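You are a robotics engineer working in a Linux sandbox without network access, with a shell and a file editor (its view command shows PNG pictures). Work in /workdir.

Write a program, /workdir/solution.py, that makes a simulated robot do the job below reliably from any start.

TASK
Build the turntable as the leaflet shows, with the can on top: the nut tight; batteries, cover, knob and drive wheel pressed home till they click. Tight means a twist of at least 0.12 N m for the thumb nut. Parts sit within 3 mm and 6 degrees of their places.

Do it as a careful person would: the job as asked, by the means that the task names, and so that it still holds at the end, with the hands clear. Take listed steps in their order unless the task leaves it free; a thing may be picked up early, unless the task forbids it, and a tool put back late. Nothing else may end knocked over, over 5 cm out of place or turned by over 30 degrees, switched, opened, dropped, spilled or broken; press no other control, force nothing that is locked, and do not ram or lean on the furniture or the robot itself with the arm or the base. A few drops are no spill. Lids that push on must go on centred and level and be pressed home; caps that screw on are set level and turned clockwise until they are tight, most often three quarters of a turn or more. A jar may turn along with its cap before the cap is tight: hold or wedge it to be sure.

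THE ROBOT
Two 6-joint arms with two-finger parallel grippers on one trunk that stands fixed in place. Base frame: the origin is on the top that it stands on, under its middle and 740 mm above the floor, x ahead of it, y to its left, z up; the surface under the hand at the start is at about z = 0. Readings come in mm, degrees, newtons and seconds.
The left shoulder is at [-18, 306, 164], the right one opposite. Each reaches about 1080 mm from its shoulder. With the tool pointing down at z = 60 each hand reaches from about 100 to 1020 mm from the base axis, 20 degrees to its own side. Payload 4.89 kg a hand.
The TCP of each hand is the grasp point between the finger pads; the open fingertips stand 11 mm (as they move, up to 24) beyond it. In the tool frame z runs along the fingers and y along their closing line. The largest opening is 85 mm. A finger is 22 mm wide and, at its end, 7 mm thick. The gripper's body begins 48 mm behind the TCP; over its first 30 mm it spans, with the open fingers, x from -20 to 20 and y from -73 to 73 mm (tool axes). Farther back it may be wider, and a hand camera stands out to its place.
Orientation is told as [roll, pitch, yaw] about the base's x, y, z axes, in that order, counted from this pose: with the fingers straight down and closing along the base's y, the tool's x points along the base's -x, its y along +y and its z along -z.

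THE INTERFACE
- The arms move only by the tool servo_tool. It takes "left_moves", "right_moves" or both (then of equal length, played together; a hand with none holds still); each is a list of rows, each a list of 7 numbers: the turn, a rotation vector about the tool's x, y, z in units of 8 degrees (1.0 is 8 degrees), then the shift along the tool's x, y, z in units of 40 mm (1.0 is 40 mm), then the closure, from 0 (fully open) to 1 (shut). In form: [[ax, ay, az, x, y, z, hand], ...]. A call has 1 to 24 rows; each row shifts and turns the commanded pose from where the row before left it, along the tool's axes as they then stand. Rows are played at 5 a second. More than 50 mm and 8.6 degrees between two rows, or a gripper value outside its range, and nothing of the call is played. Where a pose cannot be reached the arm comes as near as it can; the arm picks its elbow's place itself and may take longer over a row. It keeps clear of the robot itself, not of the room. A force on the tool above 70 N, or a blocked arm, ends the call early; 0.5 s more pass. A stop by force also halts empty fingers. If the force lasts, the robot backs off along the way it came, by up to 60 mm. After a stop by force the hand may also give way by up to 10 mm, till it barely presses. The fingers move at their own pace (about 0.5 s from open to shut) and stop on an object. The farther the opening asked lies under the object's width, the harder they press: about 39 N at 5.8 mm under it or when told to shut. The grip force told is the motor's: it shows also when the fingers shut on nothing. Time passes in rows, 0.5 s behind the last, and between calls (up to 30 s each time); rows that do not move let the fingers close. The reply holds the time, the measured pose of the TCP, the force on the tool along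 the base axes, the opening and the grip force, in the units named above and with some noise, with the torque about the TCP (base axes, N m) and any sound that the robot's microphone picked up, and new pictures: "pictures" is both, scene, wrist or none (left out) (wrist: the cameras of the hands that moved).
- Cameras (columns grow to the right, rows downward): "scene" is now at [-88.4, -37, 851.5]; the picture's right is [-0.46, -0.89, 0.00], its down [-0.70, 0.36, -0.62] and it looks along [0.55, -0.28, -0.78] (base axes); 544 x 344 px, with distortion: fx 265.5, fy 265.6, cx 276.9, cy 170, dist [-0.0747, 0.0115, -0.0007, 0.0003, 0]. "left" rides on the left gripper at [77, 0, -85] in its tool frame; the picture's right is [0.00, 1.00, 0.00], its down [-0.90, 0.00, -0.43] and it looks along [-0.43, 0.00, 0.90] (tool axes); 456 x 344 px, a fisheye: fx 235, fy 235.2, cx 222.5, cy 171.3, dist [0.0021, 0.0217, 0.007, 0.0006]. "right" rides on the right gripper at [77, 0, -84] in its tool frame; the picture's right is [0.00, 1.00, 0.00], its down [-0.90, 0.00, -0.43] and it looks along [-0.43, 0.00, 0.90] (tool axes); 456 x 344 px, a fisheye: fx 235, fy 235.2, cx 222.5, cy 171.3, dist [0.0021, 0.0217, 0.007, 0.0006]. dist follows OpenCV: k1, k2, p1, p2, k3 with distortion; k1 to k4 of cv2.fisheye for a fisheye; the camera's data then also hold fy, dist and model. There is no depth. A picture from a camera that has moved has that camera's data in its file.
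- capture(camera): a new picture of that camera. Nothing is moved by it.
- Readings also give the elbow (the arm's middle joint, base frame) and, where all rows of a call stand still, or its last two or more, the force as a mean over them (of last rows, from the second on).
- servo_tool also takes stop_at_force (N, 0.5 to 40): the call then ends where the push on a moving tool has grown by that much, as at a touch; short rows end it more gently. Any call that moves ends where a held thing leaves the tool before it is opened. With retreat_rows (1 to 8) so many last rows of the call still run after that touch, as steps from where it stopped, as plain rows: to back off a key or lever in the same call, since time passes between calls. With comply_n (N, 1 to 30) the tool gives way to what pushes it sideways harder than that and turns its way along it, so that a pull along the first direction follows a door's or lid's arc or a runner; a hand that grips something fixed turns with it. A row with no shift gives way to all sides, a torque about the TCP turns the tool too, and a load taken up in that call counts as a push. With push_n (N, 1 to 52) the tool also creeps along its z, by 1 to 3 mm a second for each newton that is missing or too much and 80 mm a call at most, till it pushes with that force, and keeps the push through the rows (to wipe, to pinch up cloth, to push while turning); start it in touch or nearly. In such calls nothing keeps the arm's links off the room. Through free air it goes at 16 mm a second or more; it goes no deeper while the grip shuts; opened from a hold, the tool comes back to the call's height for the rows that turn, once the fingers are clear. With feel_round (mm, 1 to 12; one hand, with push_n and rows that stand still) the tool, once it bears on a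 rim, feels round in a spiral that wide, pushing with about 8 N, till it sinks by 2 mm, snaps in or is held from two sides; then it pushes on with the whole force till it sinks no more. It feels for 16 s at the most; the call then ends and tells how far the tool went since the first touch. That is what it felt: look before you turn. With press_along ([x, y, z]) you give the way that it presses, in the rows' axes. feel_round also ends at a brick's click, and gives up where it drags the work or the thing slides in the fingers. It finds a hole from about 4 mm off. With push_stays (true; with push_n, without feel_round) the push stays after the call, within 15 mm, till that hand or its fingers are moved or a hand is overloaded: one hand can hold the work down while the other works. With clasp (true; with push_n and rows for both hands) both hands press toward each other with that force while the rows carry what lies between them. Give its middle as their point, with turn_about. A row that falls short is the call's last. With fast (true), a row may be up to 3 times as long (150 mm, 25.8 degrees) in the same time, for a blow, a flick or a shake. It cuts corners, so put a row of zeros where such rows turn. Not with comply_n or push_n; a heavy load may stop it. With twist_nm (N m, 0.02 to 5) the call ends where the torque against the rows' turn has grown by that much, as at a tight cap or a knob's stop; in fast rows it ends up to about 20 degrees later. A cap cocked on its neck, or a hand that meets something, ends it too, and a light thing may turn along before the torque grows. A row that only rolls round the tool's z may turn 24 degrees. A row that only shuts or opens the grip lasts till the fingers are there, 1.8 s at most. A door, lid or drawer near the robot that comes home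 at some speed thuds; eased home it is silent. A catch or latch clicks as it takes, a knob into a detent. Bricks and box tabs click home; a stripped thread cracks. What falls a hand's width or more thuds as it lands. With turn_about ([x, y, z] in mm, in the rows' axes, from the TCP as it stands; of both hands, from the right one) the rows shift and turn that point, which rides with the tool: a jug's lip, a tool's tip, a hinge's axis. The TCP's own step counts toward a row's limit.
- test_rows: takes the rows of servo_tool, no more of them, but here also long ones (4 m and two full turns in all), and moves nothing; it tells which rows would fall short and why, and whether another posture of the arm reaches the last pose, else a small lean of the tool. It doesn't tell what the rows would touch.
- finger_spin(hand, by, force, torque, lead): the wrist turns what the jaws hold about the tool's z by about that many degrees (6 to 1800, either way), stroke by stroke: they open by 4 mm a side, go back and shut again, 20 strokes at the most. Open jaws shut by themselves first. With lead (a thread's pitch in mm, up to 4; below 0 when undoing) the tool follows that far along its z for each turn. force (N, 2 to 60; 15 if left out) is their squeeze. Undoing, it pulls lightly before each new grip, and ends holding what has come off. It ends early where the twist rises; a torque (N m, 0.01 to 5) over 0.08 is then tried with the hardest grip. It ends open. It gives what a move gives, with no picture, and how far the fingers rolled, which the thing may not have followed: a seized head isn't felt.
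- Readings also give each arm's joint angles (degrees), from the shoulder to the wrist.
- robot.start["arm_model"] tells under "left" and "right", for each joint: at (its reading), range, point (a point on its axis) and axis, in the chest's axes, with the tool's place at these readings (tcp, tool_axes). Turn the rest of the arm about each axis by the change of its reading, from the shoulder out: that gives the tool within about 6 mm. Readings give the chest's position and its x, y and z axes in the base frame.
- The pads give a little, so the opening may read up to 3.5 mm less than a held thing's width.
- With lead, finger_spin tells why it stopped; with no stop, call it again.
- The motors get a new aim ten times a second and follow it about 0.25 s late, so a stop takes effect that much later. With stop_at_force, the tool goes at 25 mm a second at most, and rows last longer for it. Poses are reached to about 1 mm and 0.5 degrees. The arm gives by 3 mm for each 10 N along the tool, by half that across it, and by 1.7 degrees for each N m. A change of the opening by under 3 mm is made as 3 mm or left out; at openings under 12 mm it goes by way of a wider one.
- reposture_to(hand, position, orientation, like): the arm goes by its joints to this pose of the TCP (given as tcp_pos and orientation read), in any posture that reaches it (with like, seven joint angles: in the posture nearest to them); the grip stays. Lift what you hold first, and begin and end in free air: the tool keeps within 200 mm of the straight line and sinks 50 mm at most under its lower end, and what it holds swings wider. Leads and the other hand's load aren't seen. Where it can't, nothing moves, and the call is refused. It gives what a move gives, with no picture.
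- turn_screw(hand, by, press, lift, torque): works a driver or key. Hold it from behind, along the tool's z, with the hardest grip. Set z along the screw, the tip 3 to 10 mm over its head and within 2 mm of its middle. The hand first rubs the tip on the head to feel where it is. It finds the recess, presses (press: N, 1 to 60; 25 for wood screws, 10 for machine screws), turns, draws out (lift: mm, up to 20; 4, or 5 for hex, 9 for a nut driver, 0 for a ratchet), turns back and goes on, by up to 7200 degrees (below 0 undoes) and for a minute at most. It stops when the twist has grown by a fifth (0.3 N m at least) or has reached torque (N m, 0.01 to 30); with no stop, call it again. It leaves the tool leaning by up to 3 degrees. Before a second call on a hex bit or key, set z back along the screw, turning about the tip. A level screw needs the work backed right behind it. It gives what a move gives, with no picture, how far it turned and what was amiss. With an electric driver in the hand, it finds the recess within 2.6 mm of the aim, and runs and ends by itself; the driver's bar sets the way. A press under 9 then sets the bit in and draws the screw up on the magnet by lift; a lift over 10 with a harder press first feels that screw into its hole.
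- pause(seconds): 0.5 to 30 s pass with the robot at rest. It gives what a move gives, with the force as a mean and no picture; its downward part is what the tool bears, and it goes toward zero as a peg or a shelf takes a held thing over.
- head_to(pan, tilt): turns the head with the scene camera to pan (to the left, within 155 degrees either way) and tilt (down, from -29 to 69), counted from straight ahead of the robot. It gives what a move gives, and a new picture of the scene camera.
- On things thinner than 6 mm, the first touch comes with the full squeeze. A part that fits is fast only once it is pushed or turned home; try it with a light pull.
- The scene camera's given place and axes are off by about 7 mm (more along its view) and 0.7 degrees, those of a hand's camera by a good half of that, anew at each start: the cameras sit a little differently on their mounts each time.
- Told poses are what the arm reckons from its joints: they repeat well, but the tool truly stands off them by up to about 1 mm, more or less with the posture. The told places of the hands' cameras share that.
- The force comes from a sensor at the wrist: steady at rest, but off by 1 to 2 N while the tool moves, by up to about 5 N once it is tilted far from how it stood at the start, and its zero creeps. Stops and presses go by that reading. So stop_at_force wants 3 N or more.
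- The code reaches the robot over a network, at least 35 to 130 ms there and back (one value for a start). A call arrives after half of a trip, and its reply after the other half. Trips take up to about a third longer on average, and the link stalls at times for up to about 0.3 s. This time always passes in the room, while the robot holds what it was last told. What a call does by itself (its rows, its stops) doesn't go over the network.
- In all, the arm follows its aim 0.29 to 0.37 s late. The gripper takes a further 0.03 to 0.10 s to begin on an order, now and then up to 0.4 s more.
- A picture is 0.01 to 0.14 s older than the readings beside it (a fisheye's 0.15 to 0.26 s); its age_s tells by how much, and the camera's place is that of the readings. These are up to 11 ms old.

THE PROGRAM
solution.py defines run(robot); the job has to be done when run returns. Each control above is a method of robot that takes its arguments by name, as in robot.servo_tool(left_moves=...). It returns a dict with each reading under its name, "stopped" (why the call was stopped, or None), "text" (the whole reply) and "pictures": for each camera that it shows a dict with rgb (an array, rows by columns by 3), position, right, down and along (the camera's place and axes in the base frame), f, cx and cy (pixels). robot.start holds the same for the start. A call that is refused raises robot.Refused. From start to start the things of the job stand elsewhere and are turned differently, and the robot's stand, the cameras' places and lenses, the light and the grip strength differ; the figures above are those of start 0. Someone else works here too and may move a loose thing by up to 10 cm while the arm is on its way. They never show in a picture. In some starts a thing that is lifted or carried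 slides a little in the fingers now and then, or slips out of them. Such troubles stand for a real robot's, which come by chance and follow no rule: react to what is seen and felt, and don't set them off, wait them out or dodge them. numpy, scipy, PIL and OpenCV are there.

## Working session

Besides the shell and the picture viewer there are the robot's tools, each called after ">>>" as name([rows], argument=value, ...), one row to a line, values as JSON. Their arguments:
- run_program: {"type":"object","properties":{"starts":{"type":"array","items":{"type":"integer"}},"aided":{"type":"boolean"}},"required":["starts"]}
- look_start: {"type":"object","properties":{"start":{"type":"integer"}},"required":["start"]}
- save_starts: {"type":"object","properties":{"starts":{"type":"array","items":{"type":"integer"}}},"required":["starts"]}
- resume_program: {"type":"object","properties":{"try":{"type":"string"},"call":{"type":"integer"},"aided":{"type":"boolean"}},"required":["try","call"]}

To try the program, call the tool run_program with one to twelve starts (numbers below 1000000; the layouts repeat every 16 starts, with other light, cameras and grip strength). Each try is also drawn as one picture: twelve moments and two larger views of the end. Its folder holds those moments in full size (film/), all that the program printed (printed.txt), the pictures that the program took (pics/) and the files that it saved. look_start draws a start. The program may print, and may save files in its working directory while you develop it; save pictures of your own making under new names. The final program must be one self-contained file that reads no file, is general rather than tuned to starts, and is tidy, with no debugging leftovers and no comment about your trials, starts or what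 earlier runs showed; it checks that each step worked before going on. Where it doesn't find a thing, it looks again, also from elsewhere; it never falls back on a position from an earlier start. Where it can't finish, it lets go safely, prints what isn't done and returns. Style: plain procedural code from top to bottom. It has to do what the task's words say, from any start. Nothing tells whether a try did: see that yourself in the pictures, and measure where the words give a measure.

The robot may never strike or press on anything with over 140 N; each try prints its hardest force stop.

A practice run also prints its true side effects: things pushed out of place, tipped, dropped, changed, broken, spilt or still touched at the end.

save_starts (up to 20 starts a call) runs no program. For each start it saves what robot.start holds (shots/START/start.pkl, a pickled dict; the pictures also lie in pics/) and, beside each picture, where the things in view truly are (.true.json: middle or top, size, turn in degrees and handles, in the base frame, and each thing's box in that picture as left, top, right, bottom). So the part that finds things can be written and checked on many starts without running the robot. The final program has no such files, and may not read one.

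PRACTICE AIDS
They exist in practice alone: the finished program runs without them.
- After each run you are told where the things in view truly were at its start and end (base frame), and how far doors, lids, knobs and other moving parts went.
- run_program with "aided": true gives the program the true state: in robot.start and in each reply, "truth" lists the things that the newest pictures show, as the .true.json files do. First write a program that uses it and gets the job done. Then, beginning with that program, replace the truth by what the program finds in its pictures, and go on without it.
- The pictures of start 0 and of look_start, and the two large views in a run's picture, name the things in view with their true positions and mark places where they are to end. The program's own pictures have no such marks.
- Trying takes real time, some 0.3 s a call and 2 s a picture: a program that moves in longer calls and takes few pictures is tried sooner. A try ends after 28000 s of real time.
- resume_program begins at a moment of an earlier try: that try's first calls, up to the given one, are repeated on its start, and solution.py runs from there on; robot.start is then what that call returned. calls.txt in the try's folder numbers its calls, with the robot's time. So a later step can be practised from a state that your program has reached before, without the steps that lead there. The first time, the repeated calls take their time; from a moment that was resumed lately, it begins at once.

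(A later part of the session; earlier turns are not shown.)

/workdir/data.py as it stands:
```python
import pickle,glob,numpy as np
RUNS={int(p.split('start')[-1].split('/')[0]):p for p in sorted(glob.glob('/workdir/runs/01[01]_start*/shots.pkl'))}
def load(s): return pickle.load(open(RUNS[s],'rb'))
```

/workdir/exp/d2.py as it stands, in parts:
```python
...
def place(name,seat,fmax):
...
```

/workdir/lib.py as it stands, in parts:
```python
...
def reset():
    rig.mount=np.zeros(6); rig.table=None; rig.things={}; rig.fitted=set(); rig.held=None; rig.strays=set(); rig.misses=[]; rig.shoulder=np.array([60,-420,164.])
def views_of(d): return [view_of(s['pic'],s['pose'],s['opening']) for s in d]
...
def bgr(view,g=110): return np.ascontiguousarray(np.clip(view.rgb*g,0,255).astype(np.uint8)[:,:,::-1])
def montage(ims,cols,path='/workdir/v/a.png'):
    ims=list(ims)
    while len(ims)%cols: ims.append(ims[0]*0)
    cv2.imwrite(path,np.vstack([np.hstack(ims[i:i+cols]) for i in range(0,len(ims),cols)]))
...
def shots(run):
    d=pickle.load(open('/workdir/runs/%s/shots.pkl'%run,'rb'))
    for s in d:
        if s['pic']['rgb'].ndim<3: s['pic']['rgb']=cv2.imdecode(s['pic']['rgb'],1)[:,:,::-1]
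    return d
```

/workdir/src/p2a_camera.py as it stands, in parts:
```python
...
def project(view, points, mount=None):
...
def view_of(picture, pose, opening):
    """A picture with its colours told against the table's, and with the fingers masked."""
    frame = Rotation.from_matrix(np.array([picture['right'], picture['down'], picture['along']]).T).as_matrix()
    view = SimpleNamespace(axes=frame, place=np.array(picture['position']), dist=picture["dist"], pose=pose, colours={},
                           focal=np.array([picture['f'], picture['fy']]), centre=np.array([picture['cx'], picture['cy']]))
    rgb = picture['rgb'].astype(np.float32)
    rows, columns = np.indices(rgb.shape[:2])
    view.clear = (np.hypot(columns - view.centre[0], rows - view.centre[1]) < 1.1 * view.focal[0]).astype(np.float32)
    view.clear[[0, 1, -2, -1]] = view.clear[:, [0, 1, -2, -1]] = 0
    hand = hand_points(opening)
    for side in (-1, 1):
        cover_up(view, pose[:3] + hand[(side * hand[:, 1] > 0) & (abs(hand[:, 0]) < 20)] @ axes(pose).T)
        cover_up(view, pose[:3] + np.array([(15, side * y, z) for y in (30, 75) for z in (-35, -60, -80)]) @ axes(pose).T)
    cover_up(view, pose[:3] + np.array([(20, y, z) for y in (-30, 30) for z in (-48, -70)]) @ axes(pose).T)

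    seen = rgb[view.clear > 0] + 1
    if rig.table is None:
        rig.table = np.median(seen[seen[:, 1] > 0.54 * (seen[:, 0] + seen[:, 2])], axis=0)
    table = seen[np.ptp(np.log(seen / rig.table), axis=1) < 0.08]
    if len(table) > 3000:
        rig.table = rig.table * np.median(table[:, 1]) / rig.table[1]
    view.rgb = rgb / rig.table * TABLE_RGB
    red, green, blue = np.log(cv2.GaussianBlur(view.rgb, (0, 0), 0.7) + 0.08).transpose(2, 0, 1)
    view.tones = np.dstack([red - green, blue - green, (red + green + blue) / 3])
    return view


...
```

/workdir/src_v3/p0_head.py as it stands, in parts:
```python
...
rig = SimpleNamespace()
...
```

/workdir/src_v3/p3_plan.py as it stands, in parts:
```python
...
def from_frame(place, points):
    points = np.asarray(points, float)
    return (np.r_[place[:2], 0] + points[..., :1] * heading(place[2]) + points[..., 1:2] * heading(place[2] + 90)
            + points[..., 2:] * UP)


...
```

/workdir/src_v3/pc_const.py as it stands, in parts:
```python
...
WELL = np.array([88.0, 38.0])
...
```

>>> run_program(starts=[48,49,50,51,52,53,54,55,56,57,58,59])

```text
start 48: the program ran to its end; ended at 1158 s after 746 calls; force stops 0; side effects: none; picture: runs/034_start48/film.png
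truly, at the start (base frame, mm): turntable base middle [306.0, -493.0, 40.0], turned -97.0 degrees; motor middle [148.0, -558.0, 21.0], turned 168.0 degrees; roller middle [243.0, -156.0, 16.0], turned -88.0 degrees; roller middle [245.0, -200.0, 16.0], turned -88.0 degrees; roller middle [249.0, -288.0, 16.0], turned -88.0 degrees; ball bearing middle [160.0, -702.0, 5.0], turned -169.0 degrees; platter middle [381.0, -208.0, 11.0], turned 172.0 degrees; plinth middle [395.0, -743.0, 20.0], turned -176.0 degrees; display can middle [480.0, -824.0, 64.0], turned -102.0 degrees; battery middle [180.0, -181.0, 15.0], turned -88.0 degrees; battery middle [184.0, -269.0, 15.0], turned -88.0 degrees; battery cover middle [367.0, -855.0, 8.0], turned -107.0 degrees; speed knob middle [254.0, -732.0, 9.0], turned -180.0 degrees; drive wheel middle [264.0, -783.0, 6.0], turned -153.0 degrees; thumb nut middle [247.0, -680.0, 6.0], turned 164.0 degrees; trivet leaflet middle [569.0, 317.0, 133.0], turned -89.0 degrees
truly, at the end (base frame, mm): turntable base middle [304.0, -492.0, 40.0], turned -96.0 degrees; platter middle [310.0, -437.0, 60.0], turned 121.0 degrees; plinth middle [310.0, -437.0, 77.0], turned -152.0 degrees; display can middle [310.0, -437.0, 154.0], turned -79.0 degrees; battery cover middle [333.0, -583.0, 38.0], turned -96.0 degrees; speed knob middle [247.0, -574.0, 43.0], turned 174.0 degrees; drive wheel middle [360.0, -503.0, 52.0], turned -115.0 degrees; trivet leaflet middle [569.0, 317.0, 133.0], turned -89.0 degrees; turntable leaflet middle [556.0, -535.0, 133.0], turned -94.0 degrees; trivet base middle [280.0, 327.0, 9.0], turned -89.0 degrees; parts board middle [209.0, -224.0, 5.0], turned -88.0 degrees; trivet frame middle [330.0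, 73.0, 6.0], turned -89.0 degrees; long beige tile middle [204.0, 121.0, 4.0], turned -87.0 degrees; long grey tile middle [365.0, 514.0, 4.0], turned -84.0 degrees
Trouble: the battery 2 slipped out.
Trouble: the motor is not where it was.
The turntable is built, with the can on top.

start 49: the program ran to its end; ended at 946 s after 602 calls; force stops 0; side effects: none; picture: runs/034_start49/film.png
truly, at the start (base frame, mm): turntable base middle [312.0, -486.0, 40.0], turned -85.0 degrees; motor middle [328.0, -676.0, 21.0], turned -168.0 degrees; roller middle [195.0, -144.0, 16.0], turned -84.0 degrees; roller middle [199.0, -188.0, 16.0], turned -84.0 degrees; roller middle [204.0, -232.0, 16.0], turned -84.0 degrees; roller middle [209.0, -276.0, 16.0], turned -84.0 degrees; ball bearing middle [177.0, -672.0, 5.0], turned -173.0 degrees; platter middle [501.0, -232.0, 11.0], turned 153.0 degrees; plinth middle [368.0, -753.0, 20.0], turned 178.0 degrees; display can middle [406.0, -865.0, 64.0], turned -88.0 degrees; battery middle [133.0, -173.0, 15.0], turned -84.0 degrees; battery middle [143.0, -261.0, 15.0], turned -84.0 degrees; battery cover middle [307.0, -847.0, 8.0], turned -92.0 degrees; speed knob middle [202.0, -749.0, 9.0], turned 161.0 degrees; drive wheel middle [148.0, -749.0, 6.0], turned 163.0 degrees; thumb nut middle [252.0, -702.0, 6.0], turned -146.0 degrees
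truly, at the end (base frame, mm): turntable base middle [311.0, -485.0, 40.0], turned -84.0 degrees; motor middle [367.0, -485.0, 35.0], turned -147.0 degrees; roller middle [311.0, -480.0, 41.0], turned 96.0 degrees; roller middle [301.0, -381.0, 41.0], turned 96.0 degrees; roller middle [356.0, -426.0, 41.0], turned -174.0 degrees; roller middle [256.0, -435.0, 41.0], turned -173.0 degrees; platter middle [306.0, -430.0, 60.0], turned 83.0 degrees; plinth middle [306.0, -431.0, 77.0], turned -176.0 degrees; display can middle [305.0, -431.0, 154.0], turned -66.0 degrees; battery cover middle [357.0, -569.0, 38.0], turned -84.0 degrees; speed knob middle [272.0, -578.0, 43.0], turned 121.0 degrees; trivet leaflet middle [594.0, 290.0, 133.0], turned -92.0 degrees; trivet base middle [306.0, 315.0, 9.0], turned -92.0 degrees; turntable leaflet middle [561.0, -624.0, 133.0], turned -92.0 degrees; parts board middle [167.0, -214.0, 5.0], turned -84.0 degrees; trivet frame middle [342.0, 59.0, 6.0], turned -92.0 degrees
The turntable is built, with the can on top.

start 50: the program ran to its end; ended at 1008 s after 604 calls; force stops 0; side effects: none; picture: runs/034_start50/film.png
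truly, at the start (base frame, mm): turntable base middle [332.0, -526.0, 40.0], turned -86.0 degrees; motor middle [188.0, -589.0, 21.0], turned 175.0 degrees; roller middle [307.0, -204.0, 16.0], turned -97.0 degrees; roller middle [302.0, -248.0, 16.0], turned -97.0 degrees; roller middle [296.0, -291.0, 16.0], turned -97.0 degrees; roller middle [291.0, -335.0, 16.0], turned -97.0 degrees; ball bearing middle [326.0, -700.0, 5.0], turned -166.0 degrees; platter middle [464.0, -202.0, 11.0], turned -156.0 degrees; plinth middle [421.0, -716.0, 20.0], turned 178.0 degrees; display can middle [434.0, -794.0, 64.0], turned -92.0 degrees; battery middle [241.0, -218.0, 15.0], turned -97.0 degrees; battery middle [230.0, -306.0, 15.0], turned -97.0 degrees; battery cover middle [320.0, -859.0, 8.0], turned -120.0 degrees; speed knob middle [339.0, -746.0, 9.0], turned -172.0 degrees; drive wheel middle [230.0, -782.0, 6.0], turned -156.0 degrees; thumb nut middle [198.0, -655.0, 6.0], turned 152.0 degrees
truly, at the end (base frame, mm): turntable base middle [331.0, -524.0, 40.0], turned -86.0 degrees; motor middle [387.0, -525.0, 35.0], turned -166.0 degrees; roller middle [330.0, -519.0, 41.0], turned 94.0 degrees; roller middle [277.0, -474.0, 41.0], turned -176.0 degrees; roller middle [322.0, -419.0, 41.0], turned 94.0 degrees; roller middle [376.0, -466.0, 41.0], turned -175.0 degrees; ball bearing middle [327.0, -470.0, 44.0], turned -117.0 degrees; platter middle [327.0, -469.0, 60.0], turned 148.0 degrees; plinth middle [326.0, -469.0, 77.0], turned 167.0 degrees; display can middle [326.0, -469.0, 154.0], turned -73.0 degrees; battery middle [363.0, -610.0, 21.0], turned -85.0 degrees; battery middle [388.0, -608.0, 21.0], turned -86.0 degrees; battery cover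 middle [375.0, -609.0, 38.0], turned -86.0 degrees; speed knob middle [289.0, -616.0, 43.0], turned -169.0 degrees; thumb nut middle [327.0, -469.0, 78.0], turned -92.0 degrees; trivet leaflet middle [569.0, 299.0, 133.0], turned -88.0 degrees
Trouble: the roller 3 has been moved.
The turntable is built, with the can on top.

start 51: the program ran to its end; ended at 985 s after 569 calls; force stops 0; side effects: none; picture: runs/034_start51/film.png
truly, at the start (base frame, mm): turntable base middle [340.0, -469.0, 40.0], turned -75.0 degrees; motor middle [201.0, -580.0, 21.0], turned -179.0 degrees; roller middle [322.0, -131.0, 16.0], turned -91.0 degrees; roller middle [321.0, -175.0, 16.0], turned -91.0 degrees; roller middle [320.0, -219.0, 16.0], turned -91.0 degrees; roller middle [319.0, -263.0, 16.0], turned -91.0 degrees; ball bearing middle [199.0, -701.0, 5.0], turned -172.0 degrees; platter middle [578.0, -232.0, 11.0], turned -174.0 degrees; plinth middle [478.0, -702.0, 20.0], turned 178.0 degrees; display can middle [465.0, -785.0, 64.0], turned -68.0 degrees; battery middle [257.0, -151.0, 15.0], turned -91.0 degrees; battery middle [256.0, -239.0, 15.0], turned -91.0 degrees; battery cover middle [372.0, -822.0, 8.0], turned -76.0 degrees; speed knob middle [288.0, -762.0, 9.0], turned -157.0 degrees; drive wheel middle [214.0, -746.0, 6.0], turned -170.0 degrees; thumb nut middle [408.0, -691.0, 6.0], turned -147.0 degrees
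truly, at the end (base frame, mm): turntable base middle [339.0, -469.0, 40.0], turned -75.0 degrees; roller middle [312.0, -368.0, 41.0], turned 105.0 degrees; roller middle [338.0, -464.0, 41.0], turned 105.0 degrees; roller middle [277.0, -428.0, 41.0], turned -164.0 degrees; roller middle [373.0, -403.0, 41.0], turned -165.0 degrees; platter middle [324.0, -416.0, 60.0], turned 96.0 degrees; plinth middle [325.0, -416.0, 77.0], turned -152.0 degrees; display can middle [325.0, -415.0, 154.0], turned -38.0 degrees; battery middle [410.0, -540.0, 21.0], turned -75.0 degrees; battery middle [386.0, -547.0, 21.0], turned -75.0 degrees; battery cover middle [398.0, -544.0, 38.0], turned -75.0 degrees; speed knob middle [315.0, -566.0, 43.0], turned -142.0 degrees; thumb nut middle [325.0, -415.0, 78.0], turned -143.0 degrees; trivet leaflet middle [569.0, 341.0, 133.0], turned -86.0 degrees; trivet base middle [280.0, 336.0, 9.0], turned -86.0 degrees; parts board middle [286.0, -196.0, 5.0], turned -92.0 degrees
The turntable is built, with the can on top.

start 52: the program ran to its end; ended at 986 s after 621 calls; force stops 0; side effects: none; picture: runs/034_start52/film.png
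truly, at the start (base frame, mm): turntable base middle [326.0, -529.0, 40.0], turned -105.0 degrees; motor middle [77.0, -654.0, 21.0], turned -178.0 degrees; roller middle [214.0, -149.0, 16.0], turned -59.0 degrees; roller middle [236.0, -187.0, 16.0], turned -59.0 degrees; roller middle [259.0, -225.0, 16.0], turned -59.0 degrees; roller middle [282.0, -262.0, 16.0], turned -59.0 degrees; ball bearing middle [122.0, -847.0, 5.0], turned 175.0 degrees; platter middle [456.0, -249.0, 11.0], turned 169.0 degrees; plinth middle [359.0, -745.0, 20.0], turned 137.0 degrees; display can middle [388.0, -838.0, 64.0], turned -76.0 degrees; battery middle [170.0, -201.0, 15.0], turned -59.0 degrees; battery middle [216.0, -277.0, 15.0], turned -59.0 degrees; battery cover middle [269.0, -887.0, 8.0], turned -78.0 degrees; speed knob middle [113.0, -729.0, 9.0], turned -180.0 degrees; drive wheel middle [289.0, -730.0, 6.0], turned -176.0 degrees; thumb nut middle [192.0, -736.0, 6.0], turned -175.0 degrees
truly, at the end (base frame, mm): turntable base middle [324.0, -529.0, 40.0], turned -105.0 degrees; roller middle [326.0, -523.0, 41.0], turned 75.0 degrees; roller middle [351.0, -427.0, 41.0], turned -105.0 degrees; roller middle [290.0, -462.0, 41.0], turned -15.0 degrees; roller middle [387.0, -487.0, 41.0], turned -14.0 degrees; platter middle [338.0, -475.0, 60.0], turned 125.0 degrees; plinth middle [338.0, -475.0, 77.0], turned -148.0 degrees; display can middle [337.0, -475.0, 154.0], turned -59.0 degrees; battery middle [327.0, -620.0, 21.0], turned -104.0 degrees; battery middle [351.0, -626.0, 21.0], turned -105.0 degrees; battery cover middle [339.0, -623.0, 38.0], turned -104.0 degrees; speed knob middle [256.0, -602.0, 43.0], turned -150.0 degrees; drive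 wheel middle [378.0, -548.0, 52.0], turned -176.0 degrees; trivet leaflet middle [608.0, 244.0, 133.0], turned -94.0 degrees; trivet base middle [321.0, 280.0, 9.0], turned -94.0 degrees; turntable leaflet middle [578.0, -635.0, 133.0], turned -90.0 degrees
Trouble: the knob is not where it was.
The turntable is built, with the can on top.

start 53: the program ran to its end; ended at 927 s after 577 calls; force stops 0; side effects: none; picture: runs/034_start53/film.png
truly, at the start (base frame, mm): turntable base middle [298.0, -490.0, 40.0], turned -101.0 degrees; motor middle [145.0, -630.0, 21.0], turned -149.0 degrees; roller middle [308.0, -160.0, 16.0], turned -112.0 degrees; roller middle [291.0, -201.0, 16.0], turned -112.0 degrees; roller middle [275.0, -242.0, 16.0], turned -112.0 degrees; roller middle [258.0, -283.0, 16.0], turned -112.0 degrees; ball bearing middle [315.0, -689.0, 5.0], turned -151.0 degrees; platter middle [463.0, -211.0, 11.0], turned -148.0 degrees; plinth middle [389.0, -720.0, 20.0], turned 154.0 degrees; display can middle [519.0, -812.0, 64.0], turned -101.0 degrees; battery middle [240.0, -157.0, 15.0], turned -112.0 degrees; battery middle [207.0, -238.0, 15.0], turned -112.0 degrees; battery cover middle [319.0, -848.0, 8.0], turned -113.0 degrees; speed knob middle [292.0, -757.0, 9.0], turned 176.0 degrees; drive wheel middle [200.0, -756.0, 6.0], turned 163.0 degrees; thumb nut middle [215.0, -694.0, 6.0], turned 154.0 degrees
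truly, at the end (base frame, mm): turntable base middle [297.0, -489.0, 40.0], turned -101.0 degrees; roller middle [298.0, -484.0, 41.0], turned 80.0 degrees; roller middle [317.0, -385.0, 41.0], turned 80.0 degrees; roller middle [356.0, -444.0, 41.0], turned 169.0 degrees; roller middle [258.0, -425.0, 41.0], turned 170.0 degrees; platter middle [307.0, -435.0, 60.0], turned 141.0 degrees; plinth middle [307.0, -435.0, 77.0], turned 173.0 degrees; display can middle [306.0, -434.0, 154.0], turned -81.0 degrees; battery middle [330.0, -585.0, 21.0], turned -101.0 degrees; battery middle [305.0, -580.0, 21.0], turned -101.0 degrees; battery cover middle [318.0, -583.0, 38.0], turned -101.0 degrees; speed knob middle [233.0, -567.0, 43.0], turned 151.0 degrees; drive wheel middle [351.0, -505.0, 52.0], turned -148.0 degrees; trivet leaflet middle [586.0, 304.0, 133.0], turned -89.0 degrees; trivet base middle [297.0, 316.0, 9.0], turned -89.0 degrees; parts board middle [252.0, -209.0, 5.0], turned -112.0 degrees
The turntable is built, with the can on top.

start 54: the program ran to its end; ended at 897 s after 594 calls; force stops 0; side effects: none; picture: runs/034_start54/film.png
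truly, at the start (base frame, mm): turntable base middle [283.0, -513.0, 40.0], turned -80.0 degrees; motor middle [63.0, -604.0, 21.0], turned -170.0 degrees; roller middle [262.0, -126.0, 16.0], turned -88.0 degrees; roller middle [264.0, -170.0, 16.0], turned -88.0 degrees; roller middle [265.0, -214.0, 16.0], turned -88.0 degrees; roller middle [266.0, -258.0, 16.0], turned -88.0 degrees; ball bearing middle [83.0, -708.0, 5.0], turned -156.0 degrees; platter middle [382.0, -212.0, 11.0], turned 177.0 degrees; plinth middle [322.0, -765.0, 20.0], turned 160.0 degrees; display can middle [354.0, -879.0, 64.0], turned -80.0 degrees; battery middle [199.0, -150.0, 15.0], turned -88.0 degrees; battery middle [201.0, -238.0, 15.0], turned -88.0 degrees; battery cover middle [244.0, -870.0, 8.0], turned -92.0 degrees; speed knob middle [124.0, -627.0, 9.0], turned -163.0 degrees; drive wheel middle [257.0, -701.0, 6.0], turned -179.0 degrees; thumb nut middle [199.0, -703.0, 6.0], turned -173.0 degrees
truly, at the end (base frame, mm): turntable base middle [297.0, -517.0, 40.0], turned -83.0 degrees; roller middle [285.0, -412.0, 41.0], turned 97.0 degrees; roller middle [297.0, -512.0, 41.0], turned 97.0 degrees; roller middle [341.0, -457.0, 41.0], turned -173.0 degrees; roller middle [241.0, -468.0, 41.0], turned -173.0 degrees; platter middle [291.0, -462.0, 60.0], turned 79.0 degrees; plinth middle [291.0, -462.0, 77.0], turned -133.0 degrees; display can middle [290.0, -462.0, 154.0], turned -43.0 degrees; battery middle [358.0, -599.0, 21.0], turned -83.0 degrees; battery middle [333.0, -601.0, 21.0], turned -83.0 degrees; battery cover middle [345.0, -600.0, 38.0], turned -83.0 degrees; speed knob middle [260.0, -610.0, 43.0], turned -155.0 degrees; turntable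 leaflet middle [518.0, -587.0, 133.0], turned -94.0 degrees; trivet leaflet middle [592.0, 269.0, 133.0], turned -93.0 degrees; trivet base middle [305.0, 301.0, 9.0], turned -93.0 degrees; trivet frame middle [334.0, 44.0, 6.0], turned -93.0 degrees
The turntable is built, with the can on top.

start 55: the program ran to its end; ended at 1012 s after 598 calls; force stops 0; side effects: none; picture: runs/034_start55/film.png
truly, at the start (base frame, mm): turntable base middle [309.0, -487.0, 40.0], turned -105.0 degrees; motor middle [252.0, -698.0, 21.0], turned -172.0 degrees; roller middle [218.0, -136.0, 16.0], turned -77.0 degrees; roller middle [229.0, -179.0, 16.0], turned -77.0 degrees; roller middle [239.0, -222.0, 16.0], turned -77.0 degrees; roller middle [249.0, -265.0, 16.0], turned -77.0 degrees; ball bearing middle [166.0, -791.0, 5.0], turned 168.0 degrees; platter middle [377.0, -193.0, 11.0], turned 178.0 degrees; plinth middle [372.0, -737.0, 20.0], turned -164.0 degrees; display can middle [459.0, -790.0, 64.0], turned -129.0 degrees; battery middle [161.0, -172.0, 15.0], turned -77.0 degrees; battery middle [181.0, -258.0, 15.0], turned -77.0 degrees; battery cover middle [323.0, -869.0, 8.0], turned -108.0 degrees; speed knob middle [340.0, -676.0, 9.0], turned -179.0 degrees; drive wheel middle [181.0, -735.0, 6.0], turned -155.0 degrees; thumb nut middle [201.0, -688.0, 6.0], turned 169.0 degrees
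truly, at the end (base frame, mm): turntable base middle [309.0, -486.0, 40.0], turned -105.0 degrees; roller middle [310.0, -481.0, 41.0], turned 75.0 degrees; roller middle [336.0, -384.0, 41.0], turned 75.0 degrees; roller middle [371.0, -446.0, 41.0], turned 165.0 degrees; roller middle [275.0, -420.0, 41.0], turned -15.0 degrees; platter middle [323.0, -433.0, 60.0], turned 133.0 degrees; plinth middle [322.0, -433.0, 77.0], turned -119.0 degrees; display can middle [322.0, -433.0, 154.0], turned -99.0 degrees; battery middle [335.0, -584.0, 21.0], turned -105.0 degrees; battery middle [311.0, -578.0, 21.0], turned -105.0 degrees; battery cover middle [323.0, -581.0, 38.0], turned -105.0 degrees; speed knob middle [240.0, -559.0, 43.0], turned -133.0 degrees; drive wheel middle [362.0, -506.0, 52.0], turned -113.0 degrees; trivet leaflet middle [566.0, 315.0, 133.0], turned -89.0 degrees; trivet base middle [277.0, 324.0, 9.0], turned -89.0 degrees; turntable leaflet middle [624.0, -536.0, 133.0], turned -90.0 degrees
Trouble: the motor is not where it was.
The turntable is built, with the can on top.

start 56: the program ran to its end; ended at 1097 s after 653 calls; force stops 0; side effects: none; picture: runs/034_start56/film.png
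truly, at the start (base frame, mm): turntable base middle [364.0, -474.0, 40.0], turned -99.0 degrees; motor middle [179.0, -626.0, 21.0], turned -179.0 degrees; roller middle [281.0, -135.0, 16.0], turned -105.0 degrees; roller middle [269.0, -178.0, 16.0], turned -105.0 degrees; roller middle [257.0, -220.0, 16.0], turned -105.0 degrees; roller middle [246.0, -262.0, 16.0], turned -105.0 degrees; ball bearing middle [129.0, -668.0, 5.0], turned 167.0 degrees; platter middle [466.0, -184.0, 11.0], turned 160.0 degrees; plinth middle [419.0, -683.0, 20.0], turned 162.0 degrees; display can middle [524.0, -785.0, 64.0], turned -123.0 degrees; battery middle [213.0, -139.0, 15.0], turned -105.0 degrees; battery middle [190.0, -224.0, 15.0], turned -105.0 degrees; battery cover middle [399.0, -840.0, 8.0], turned -68.0 degrees; speed knob middle [336.0, -759.0, 9.0], turned -170.0 degrees; drive wheel middle [215.0, -764.0, 6.0], turned -155.0 degrees; thumb nut middle [301.0, -680.0, 6.0], turned 158.0 degrees
truly, at the end (base frame, mm): turntable base middle [363.0, -473.0, 40.0], turned -99.0 degrees; roller middle [380.0, -369.0, 41.0], turned 81.0 degrees; roller middle [364.0, -468.0, 41.0], turned 81.0 degrees; roller middle [323.0, -411.0, 41.0], turned 170.0 degrees; roller middle [421.0, -427.0, 41.0], turned 171.0 degrees; platter middle [372.0, -418.0, 60.0], turned 123.0 degrees; plinth middle [371.0, -418.0, 77.0], turned -162.0 degrees; display can middle [372.0, -418.0, 154.0], turned -67.0 degrees; battery middle [399.0, -568.0, 21.0], turned -99.0 degrees; battery middle [374.0, -564.0, 21.0], turned -98.0 degrees; battery cover middle [387.0, -566.0, 38.0], turned -99.0 degrees; speed knob middle [302.0, -552.0, 43.0], turned -149.0 degrees; drive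 wheel middle [418.0, -486.0, 52.0], turned -93.0 degrees; trivet leaflet middle [549.0, 340.0, 133.0], turned -87.0 degrees; turntable leaflet middle [601.0, -520.0, 133.0], turned -86.0 degrees; trivet base middle [260.0, 341.0, 9.0], turned -87.0 degrees
Trouble: the platter slipped out.
Trouble: the can is not where it was.
Trouble: the can was missed.
The turntable is built, with the can on top.

start 57: the program ran to its end; ended at 967 s after 582 calls; force stops 0; side effects: none; picture: runs/034_start57/film.png
truly, at the start (base frame, mm): turntable base middle [329.0, -482.0, 40.0], turned -106.0 degrees; motor middle [150.0, -647.0, 21.0], turned -160.0 degrees; roller middle [261.0, -146.0, 16.0], turned -99.0 degrees; roller middle [255.0, -190.0, 16.0], turned -99.0 degrees; roller middle [248.0, -233.0, 16.0], turned -99.0 degrees; roller middle [241.0, -277.0, 16.0], turned -99.0 degrees; ball bearing middle [209.0, -736.0, 5.0], turned 150.0 degrees; platter middle [381.0, -153.0, 11.0], turned -175.0 degrees; plinth middle [407.0, -697.0, 20.0], turned 171.0 degrees; display can middle [457.0, -769.0, 64.0], turned -83.0 degrees; battery middle [195.0, -158.0, 15.0], turned -99.0 degrees; battery middle [181.0, -245.0, 15.0], turned -99.0 degrees; battery cover middle [323.0, -859.0, 8.0], turned -88.0 degrees; speed knob middle [260.0, -753.0, 9.0], turned 179.0 degrees; drive wheel middle [332.0, -790.0, 6.0], turned 161.0 degrees; thumb nut middle [241.0, -682.0, 6.0], turned -176.0 degrees
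truly, at the end (base frame, mm): turntable base middle [328.0, -482.0, 40.0], turned -105.0 degrees; roller middle [329.0, -476.0, 41.0], turned 75.0 degrees; roller middle [355.0, -381.0, 41.0], turned 75.0 degrees; roller middle [294.0, -416.0, 41.0], turned 165.0 degrees; roller middle [390.0, -441.0, 41.0], turned 165.0 degrees; platter middle [342.0, -428.0, 60.0], turned 140.0 degrees; plinth middle [342.0, -429.0, 77.0], turned -113.0 degrees; display can middle [341.0, -429.0, 154.0], turned -53.0 degrees; battery middle [354.0, -580.0, 21.0], turned -105.0 degrees; battery middle [329.0, -573.0, 22.0], turned -104.0 degrees; battery cover middle [342.0, -577.0, 38.0], turned -105.0 degrees; speed knob middle [258.0, -554.0, 43.0], turned 178.0 degrees; drive wheel middle [381.0, -501.0, 52.0], turned -154.0 degrees; trivet leaflet middle [560.0, 332.0, 133.0], turned -87.0 degrees; trivet base middle [271.0, 333.0, 9.0], turned -87.0 degrees; turntable leaflet middle [634.0, -509.0, 133.0], turned -88.0 degrees
The turntable is built, with the can on top.

start 58: the program ran to its end; ended at 959 s after 631 calls; force stops 0; side effects: none; picture: runs/034_start58/film.png
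truly, at the start (base frame, mm): turntable base middle [292.0, -494.0, 40.0], turned -79.0 degrees; motor middle [144.0, -649.0, 21.0], turned 153.0 degrees; roller middle [222.0, -166.0, 16.0], turned -110.0 degrees; roller middle [207.0, -208.0, 16.0], turned -110.0 degrees; roller middle [192.0, -249.0, 16.0], turned -110.0 degrees; roller middle [177.0, -290.0, 16.0], turned -110.0 degrees; ball bearing middle [192.0, -688.0, 5.0], turned 160.0 degrees; platter middle [535.0, -282.0, 11.0], turned -178.0 degrees; plinth middle [399.0, -723.0, 20.0], turned -146.0 degrees; display can middle [441.0, -839.0, 64.0], turned -119.0 degrees; battery middle [155.0, -165.0, 15.0], turned -110.0 degrees; battery middle [124.0, -248.0, 15.0], turned -110.0 degrees; battery cover middle [343.0, -841.0, 8.0], turned -88.0 degrees; speed knob middle [244.0, -748.0, 9.0], turned -180.0 degrees; drive wheel middle [239.0, -677.0, 6.0], turned 179.0 degrees; thumb nut middle [304.0, -696.0, 6.0], turned 174.0 degrees
truly, at the end (base frame, mm): turntable base middle [302.0, -495.0, 40.0], turned -82.0 degrees; roller middle [287.0, -391.0, 41.0], turned 98.0 degrees; roller middle [301.0, -490.0, 41.0], turned 98.0 degrees; roller middle [343.0, -433.0, 41.0], turned -172.0 degrees; platter middle [294.0, -440.0, 60.0], turned 101.0 degrees; plinth middle [293.0, -440.0, 77.0], turned -168.0 degrees; display can middle [293.0, -440.0, 154.0], turned -96.0 degrees; battery cover middle [352.0, -577.0, 38.0], turned -82.0 degrees; speed knob middle [267.0, -589.0, 43.0], turned -172.0 degrees; trivet leaflet middle [567.0, 316.0, 133.0], turned -89.0 degrees; trivet base middle [278.0, 326.0, 9.0], turned -89.0 degrees; trivet frame middle [328.0, 72.0, 6.0], turned -89.0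 degrees; parts board middle [165.0, -216.0, 5.0], turned -109.0 degrees; turntable leaflet middle [602.0, -620.0, 133.0], turned -94.0 degrees; long beige tile middle [202.0, 119.0, 4.0], turned -87.0 degrees; long grey tile middle [362.0, 512.0, 4.0], turned -84.0 degrees
The turntable is built, with the can on top.

start 59: the program ran to its end; ended at 933 s after 554 calls; force stops 0; side effects: none; picture: runs/034_start59/film.png
truly, at the start (base frame, mm): turntable base middle [325.0, -467.0, 40.0], turned -93.0 degrees; motor middle [177.0, -645.0, 21.0], turned 171.0 degrees; roller middle [274.0, -111.0, 16.0], turned -81.0 degrees; roller middle [282.0, -155.0, 16.0], turned -81.0 degrees; roller middle [289.0, -198.0, 16.0], turned -81.0 degrees; roller middle [296.0, -241.0, 16.0], turned -81.0 degrees; ball bearing middle [165.0, -693.0, 5.0], turned 157.0 degrees; platter middle [459.0, -174.0, 11.0], turned 146.0 degrees; plinth middle [400.0, -689.0, 20.0], turned -146.0 degrees; display can middle [460.0, -772.0, 64.0], turned -111.0 degrees; battery middle [215.0, -143.0, 15.0], turned -81.0 degrees; battery middle [229.0, -230.0, 15.0], turned -81.0 degrees; battery cover middle [341.0, -806.0, 8.0], turned -97.0 degrees; speed knob middle [243.0, -688.0, 9.0], turned -158.0 degrees; drive wheel middle [269.0, -785.0, 6.0], turned 157.0 degrees; thumb nut middle [326.0, -649.0, 6.0], turned -157.0 degrees
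truly, at the end (base frame, mm): turntable base middle [325.0, -466.0, 40.0], turned -92.0 degrees; roller middle [325.0, -462.0, 41.0], turned 87.0 degrees; roller middle [329.0, -361.0, 41.0], turned 88.0 degrees; roller middle [377.0, -413.0, 41.0], turned 178.0 degrees; roller middle [276.0, -409.0, 41.0], turned 178.0 degrees; platter middle [327.0, -411.0, 60.0], turned 99.0 degrees; plinth middle [327.0, -412.0, 77.0], turned -163.0 degrees; display can middle [327.0, -412.0, 154.0], turned -84.0 degrees; battery middle [372.0, -556.0, 21.0], turned -92.0 degrees; battery middle [347.0, -555.0, 21.0], turned -92.0 degrees; battery cover middle [359.0, -555.0, 38.0], turned -92.0 degrees; speed knob middle [273.0, -552.0, 43.0], turned -145.0 degrees; drive wheel middle [381.0, -474.0, 52.0], turned -160.0 degrees; thumb nut middle [327.0, -411.0, 78.0], turned -111.0 degrees; trivet leaflet middle [562.0, 335.0, 133.0], turned -88.0 degrees; trivet base middle [273.0, 337.0, 9.0], turned -88.0 degrees
The turntable is built, with the can on top.
```

```bash
cd /workdir && cp solution.py final_034.py && cp -r src src_v4 && ls runs/034_start48 runs/034_start48/film | head -40; cat runs/034_start56/printed.txt; tail -5 runs/034_start56/calls.txt
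```

```text
runs/034_start48:
calls.txt
film
film.png
pics
printed.txt
solution.py

runs/034_start48/film:
00_0s.png
01_41s.png
02_80s.png
03_117s.png
04_175s.png
05_248s.png
06_387s.png
07_537s.png
08_700s.png
09_820s.png
10_1025s.png
11_1158s.png
Trouble: the platter slipped out.
Trouble: the can is not where it was.
Trouble: the can was missed.
The turntable is built, with the can on top.
649 1092.1 s servo_tool
650 1094.2 s servo_tool
651 1095.3 s servo_tool
652 1095.4 s capture
653 1096.6 s servo_tool
```

View /workdir/runs/034_start56/film.png

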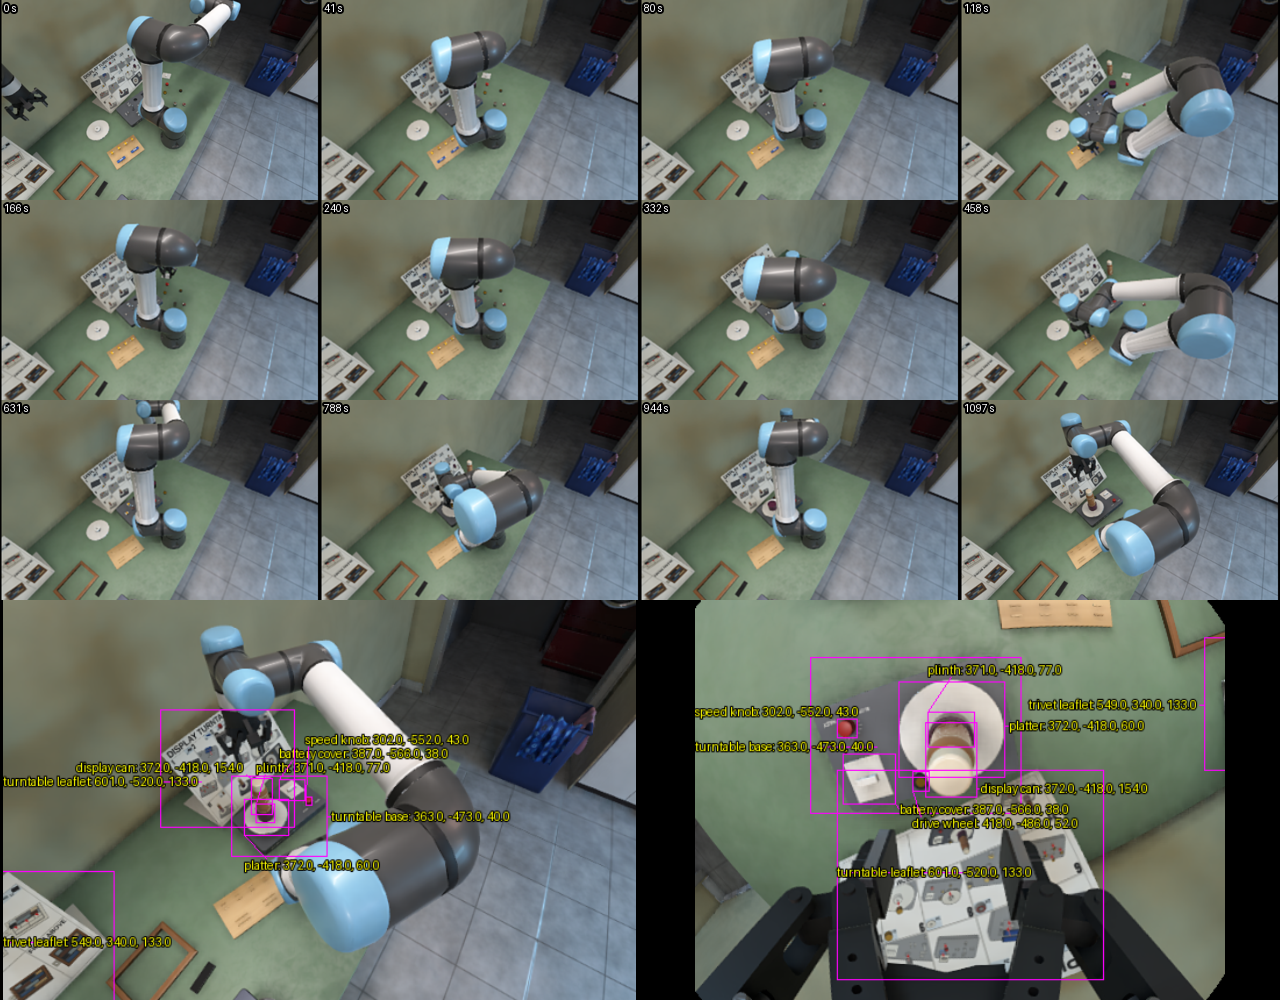

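```bash
cd /workdir && ls runs/034_start48/pics | head -100 | tr '\n' ' '; cat lib.py; cat lg.sh; cat t22.py t26.py
```

```text
000_left.json 000_left.png 000_right.json 000_right.png 000_scene.json 000_scene.png 005_right.json 005_right.png 007_right.json 007_right.png 010_right.json 010_right.png 012_right.json 012_right.png 014_right.json 014_right.png 018_right.json 018_right.png 020_right.json 020_right.png 024_right.json 024_right.png 027_right.json 027_right.png 029_right.json 029_right.png 031_right.json 031_right.png 038_right.json 038_right.png 041_right.json 041_right.png 053_right.json 053_right.png 082_right.json 082_right.png 103_right.json 103_right.png 105_right.json 105_right.png 117_right.json 117_right.png 120_right.json 120_right.png 122_right.json 122_right.png 124_right.json 124_right.png 127_right.json 127_right.png 129_right.json 129_right.png 133_right.json 133_right.png 135_right.json 135_right.png 138_right.json 138_right.png 140_right.json 140_right.png 194_right.json 194_right.png 196_right.json 196_right.png 198_right.json 198_right.png 200_right.json 200_right.png 202_right.json 202_right.png 205_right.json 205_right.png 207_right.json 207_right.png 210_right.json 210_right.png 212_right.json 212_right.png 214_right.json 214_right.png 232_right.json 232_right.png 257_right.json 257_right.png 262_right.json 262_right.png 264_right.json 264_right.png 271_right.json 271_right.png 295_right.json 295_right.png 301_right.json 301_right.png 303_right.json 303_right.png 312_right.json 312_right.png 332_right.json 332_right.png # offline access to the program's parts
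import glob
for _f in ['p0_head','pc_const','p1_motion','p2a_camera','p2b_find','p2c_pose','p3_plan','p4_survey','p5_pick','p6_seat','p6_stray']:
    try: _src=open('/workdir/src/%s.py'%_f).read()
    except FileNotFoundError: continue
    exec(compile(_src,'/workdir/src/%s.py'%_f,'exec'))
def note(*a): print(*a)
from data import RUNS,load
import pickle,time
TN={'turntable base':'base','speed knob':'knob','drive wheel':'wheel','thumb nut':'nut','ball bearing':'bearing','motor':'motor','plinth':'plinth','display can':'can','platter':'platter','battery cover':'cover','battery':'battery','roller':'roller','turntable leaflet':'leaflet','parts board':'tray'}
def reset():
    rig.mount=np.zeros(6); rig.table=None; rig.things={}; rig.fitted=set(); rig.held=None; rig.strays=set(); rig.misses=[]; rig.shoulder=np.array([60,-420,164.])
def views_of(d): return [view_of(s['pic'],s['pose'],s['opening']) for s in d]
def truths(d):
    T={}
    for s in d:
        for t in s['truth'] or []:
            if t['name'] in TN:
                L=T.setdefault(TN[t['name']],[]); p=[*t['centre'][:2],t['yaw']]
                if p not in L: L.append(p)
    return {k:np.array(v) for k,v in T.items()}
def bgr(view,g=110): return np.ascontiguousarray(np.clip(view.rgb*g,0,255).astype(np.uint8)[:,:,::-1])
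def montage(ims,cols,path='/workdir/v/a.png'):
    ims=list(ims)
    while len(ims)%cols: ims.append(ims[0]*0)
    cv2.imwrite(path,np.vstack([np.hstack(ims[i:i+cols]) for i in range(0,len(ims),cols)]))
np.set_printoptions(precision=2,suppress=True,linewidth=200)
def shots(run):
    d=pickle.load(open('/workdir/runs/%s/shots.pkl'%run,'rb'))
    for s in d:
        if s['pic']['rgb'].ndim<3: s['pic']['rgb']=cv2.imdecode(s['pic']['rgb'],1)[:,:,::-1]
    return d
#!/bin/bash
# lg.sh run [n] : condensed log
grep -v "\] base \|\] survey {\|\] carry\|\] sight\|SOUND\|\] slide\|\] plan.*array\|\] top\|calibrate" /workdir/runs/$1/log.txt | sed 's/array(//g; s/np.float64//g; s/  */ /g' | cut -c1-${2:-150}
from lib import *
import sys
# candidates offline: run, index of first lookout view, name, near x y
run,i,name=sys.argv[1],int(sys.argv[2]),sys.argv[3]
reset(); d=shots(run); V=views_of(d[:1]+d[i:i+6])[1:]
rig.mount=d[i]['mount']; rig.things=dict(d[i+6]['things']); rig.fitted=set(d[i+6]['fitted']); rig.things.pop(name,None)
print(np.array(stray_points(name,V,*WORK_AREA,np.array(sys.argv[4:6],float))[:6]).round().tolist())
from lib import *
import sys
# t26.py run first_index name x y z
run,i,name=sys.argv[1],int(sys.argv[2]),sys.argv[3]
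d=shots(run); reset(); view_of(d[0]['pic'],d[0]['pose'],d[0]['opening']); rig.mount=d[i]['mount']
V=views_of(d[i:i+4]); q,o,f=attitude(kind_of(name),V,np.array(sys.argv[4:7],float)); print(q,o,axis_of(name,f))
```

```bash
cd /workdir && cat runs/034_start48/pics/257_right.json; cat > t28.py <<'E'
# t28.py run  start:x,y,yaw ... : plan views of the well in the last picture that shows batteries in it
from lib import *
import json,sys,os
ims=[]
for a in sys.argv[2:]:
    s,b=a.split(':'); base=np.array(b.split(','),float); reset(); best=None
    for f in sorted(glob.glob(f'runs/{sys.argv[1]}_start{s}/pics/*_right.json'),key=lambda f:int(os.path.basename(f).split('_')[0])):
        j=json.load(open(f)); im=cv2.imread(f[:-4]+'png')
        v=SimpleNamespace(axes=np.array([j['right'],j['down'],j['along']]).T,place=np.array(j['position']),dist=j['dist'],focal=np.array([j['f'],j['fy']]),centre=np.array([j['cx'],j['cy']]))
        if v.place[2]>230: continue
        U,V=np.meshgrid(np.linspace(-40,40,300)+WELL[0],np.linspace(40,-40,300)+WELL[1])
        px=project(v,from_frame(base,np.dstack([U,V,0*U+24]))).astype(np.float32)
        c=cv2.remap(im,px,None,cv2.INTER_CUBIC).astype(float)
        blue=(c[...,0]>1.4*c[...,2]+5)
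        n=min(blue[:150].sum(),blue[150:].sum())
        if n>2500 and (best is None or n>best[0]): best=(n,c.astype(np.uint8),f)
    c=best[1].copy(); cv2.putText(c,s+' '+os.path.basename(best[2])[:3],(5,20),0,0.6,(0,255,255),2); ims.append(c)
montage(ims,4)
E
python t28.py 034 48:304,-492,-96 58:302,-495,-82 49:311,-485,-84 50:331,-524,-86
```

```text
{"position": [312.6, -659.8, 176.8], "right": [-0.993, 0.1186, 0.0], "down": [0.1071, 0.897, 0.4287], "along": [0.0508, 0.4258, -0.9034], "f": 235.0, "cx": 222.5, "cy": 171.3, "fy": 235.2, "dist": [0.0021, 0.0217, 0.007, 0.0006], "model": "fisheye", "age_s": 0.235}
```

View /workdir/v/a.png

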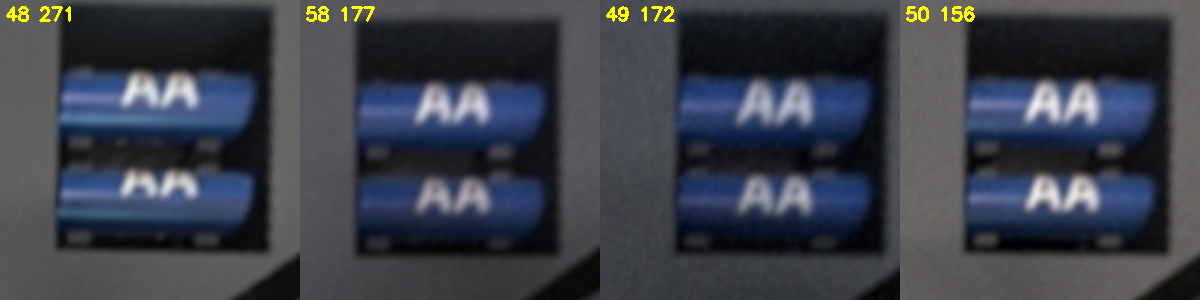

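```bash
cd /workdir && ./lg.sh 033_start42 150 | head -60
```

```text
[12] drawn 223.4472434608807 [-5.7 1.2 -0.1]
[15] grip battery 1 14.0 20.5 [ 0.2 -0.3 -0. -0. 0. 0. ] [ 0. -0.4 0.4]
[15] FORCED DROP battery 1 deck [ 378.2 -394.8 62. ] 2
[15] TROUBLE the battery 1 was dropped on purpose [ 380. -406. 83.1 -90.5 0.4 -0.1]
[21] survey again ['battery 1'] {'battery 1': [ 380. , -326. , -90. , 15.3])}
[25] examine battery 1 [ 382. -326. 7.] 0.68 [ 382. -325. 8.] [12. 99. -2.]
[25] examine battery 1 [ 350. -352. 64.] 0.04 [ 331. -355. 84.7] [-35. -27. 90.]
[25] grip battery 1 14.0 22.5 [-0.6 0. -0.1 -0.1 0.2 -0.1] [ 0.2 -0.5 1.5]
[26] sunk [ 0.6 -0.2 8.8] [-1.8 0.3 6. ]
[26] pressed battery 1 0.6 [-1.8 3. 12.4] True
[27] in seat battery 1 [0.97] [ 0. -4.8] 0.0
[29] grip battery 2 14.0 19.3 [-0.2 -0. -0.1 -0.2 0. 0. ] [ 0.8 -0.2 1.1]
[29] FORCED DROP battery 2 deck [ 372.3 -505.2 49. ] -20
[29] TROUBLE the battery 2 was dropped on purpose [ 368.1 -511.4 70.9 -85.6 -14.8 0. ]
[35] survey again ['battery 2'] {'battery 2': [ -20. , -234. , -75. , 15.3])}
[39] examine battery 2 [ 374. -496. 39.] 0.74 [ 373.3 -495.8 40.9] [-11. 99. 1.]
[39] grip battery 2 14.0 21.8 [-0.6 0.4 0.6 -0. 0.1 0. ] [ 0.7 -0.6 0.7]
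[40] sunk [-0.1 -0.2 8.1] [-0.3 1.9 6.4]
[40] pressed battery 2 0.4 [ 0.3 4.5 11.8] True
[41] in seat battery 2 [0.84] [ 0.4 -4.3] -3.299999999999997
[43] grip knob 24.0 20.0 [ 0.2 -0.1 0.2 0.3 -0.2 0.1] [-0.1 -0.5 0.5]
[44] sunk [ 1.2 -0.1 1.6] [ 0.1 -0.1 2.8]
[44] pressed knob 0.6 [-3. 4.4 21.1] True
[45] in seat knob [0.97] [-0.4 -0.7] 0.0
[47] grip cover 12.0 21.1 [0.1 0.2 0.8 0.4 0.2 0. ] [0.6 0.1 1. ]
[47] FORCED DROP cover deck [ 343. -602.5 42.1] -30
[47] TROUBLE the cover was dropped on purpose [ 346.9 -591.4 74.8 -82.4 -0.3 0. ]
[53] survey again ['cover', 'bearing'] {'cover': [ 670., -948., -135., 0.]), 'bearing': [ 194., -690., 0., 0.])}
[57] examine cover [ 338. -616. 43.] 0.64 [ 338.5 -617.5 33.9] [ -0. -1. 100.]
[57] grip cover 12.0 20.7 [ 0.3 0.1 0.3 0. -0.1 -0.1] [ 0.8 -0.1 0.8]
[58] sunk [0.3 0.2 1. ] [-0.7 -0.2 3.6]
[58] pressed cover 0.5 [-3.4 2.7 20.6] True
[59] in seat cover [0.86] [0. 0.] 0.44999999999998863
[61] grip motor 24.4 19.1 [-0.4 -0.2 0.1 -0.3 0.1 0.2] [ 1. -0.3 1.1]
[61] FORCED DROP motor edge [ 221.5 -592.5 54.8] 5
[61] TROUBLE the motor was dropped on purpose [ 228.2 -587.9 104.2 -66.3 5. -0.3]
[67] survey again ['motor', 'bearing'] {'motor': [ 198., -602., 0., 0.]), 'bearing': [ 186., -678., 0., 0.])}
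[71] examine motor [ 198. -602. 26.5] 0.39 [ 196.8 -600.7 1.4] [ 3. -1. 100.]
[71] examine motor [ 234. -576. 44.5] 0.41 [ 230.3 -603. 20.4] [88. 18. 45.]
[71] grip motor 24.8 19.0 [-0.3 0.1 0.1 -0.1 -0.1 0. ] [0. 0.3 0.6]
[72] sunk [-1.2 -0.9 1.5] [-0.2 0.3 3. ]
[72] pressed motor -0.1 [-3.7 1.7 12.8] False
[73] in seat motor [0.93] [-0.3 0.3] 0.0
[75] grip wheel 23.6 20.0 [ 0.5 -0. 0.3 0.2 -0. 0.1] [0.9 0.1 1.2]
[75] FORCED DROP wheel deck [ 297.2 -622.1 56. ] -16
[75] TROUBLE the wheel was dropped on purpose [ 304.1 -612.4 82.3 -85.9 -0.2 0. ]
[81] survey again ['wheel'] {'wheel': None}
[85] examine wheel [ 294. -638. 32.] 0.79 [ 291. -629.2 32.2] [ -1. -0. 100.]
[85] examine wheel [ 304. -608. 58.5] 0.84 [ 290.9 -628. 32.1] [ -0. -6. 100.]
[85] grip wheel 23.6 20.2 [ 0.2 0.2 -1.7 -0.1 0. 0.1] [ 0. -0.1 1.4]
[86] sunk [-0.2 -0.1 7.7] [-1.2 1.1 5.1]
[86] sunk [-1.1 0.3 7.5] [-2.3 0.7 5.8]
[86] sunk [-1.2 -0.5 1.7] [-1.1 1.1 3.4]
[86] pressed wheel 0.0 [-2.8 2.1 22.9] True
[87] in seat wheel [0.9] [ 0.6 -0.3] 0.0
[89] grip roller 1 16.0 19.8 [ 0.6 -0.2 -0.3 -0.1 -0.1 0. ] [ 1.1 -0.3 0.6]
[89] FORCED DROP roller 1 deck [ 322. -471.6 62.7] -65
[89] TROUBLE the roller 1 was dropped on purpose [ 314.2 -479.7 83.2 -75.1 0.1 0.3]
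[95] survey again ['roller 1'] {'roller 1': None}
[99] examine roller 1 [ 336. -464. 41.] 0.87 [ 337.4 -463.5 40.5] [-44. 89. 4.]
```

```bash
cd /workdir && cat > t29.py <<'E'
# crops of 4 examine views: run idx x y z [size]
from lib import *
import sys
ims=[]
a=sys.argv[1:]
while a:
    run,i,x,y,z,w=a[:6]; a=a[6:]; i=int(i); p=np.array([x,y,z],float); w=float(w)
    d=shots(run); reset(); view_of(d[0]['pic'],d[0]['pose'],d[0]['opening']); rig.mount=d[i]['mount']
    for v in views_of(d[i:i+4]):
        c=project(v,p); s=w*v.focal[0]/np.linalg.norm(p-v.place)
        px=(c+(np.indices((300,300)).T/150-1)*s).astype(np.float32)
        ims.append(cv2.remap(bgr(v),px,None,cv2.INTER_CUBIC))
montage(ims,4)
E
python t29.py 033_start42 35 373 -496 40 45 033_start42 21 382 -325 8 45
```

```text
(no output)
```

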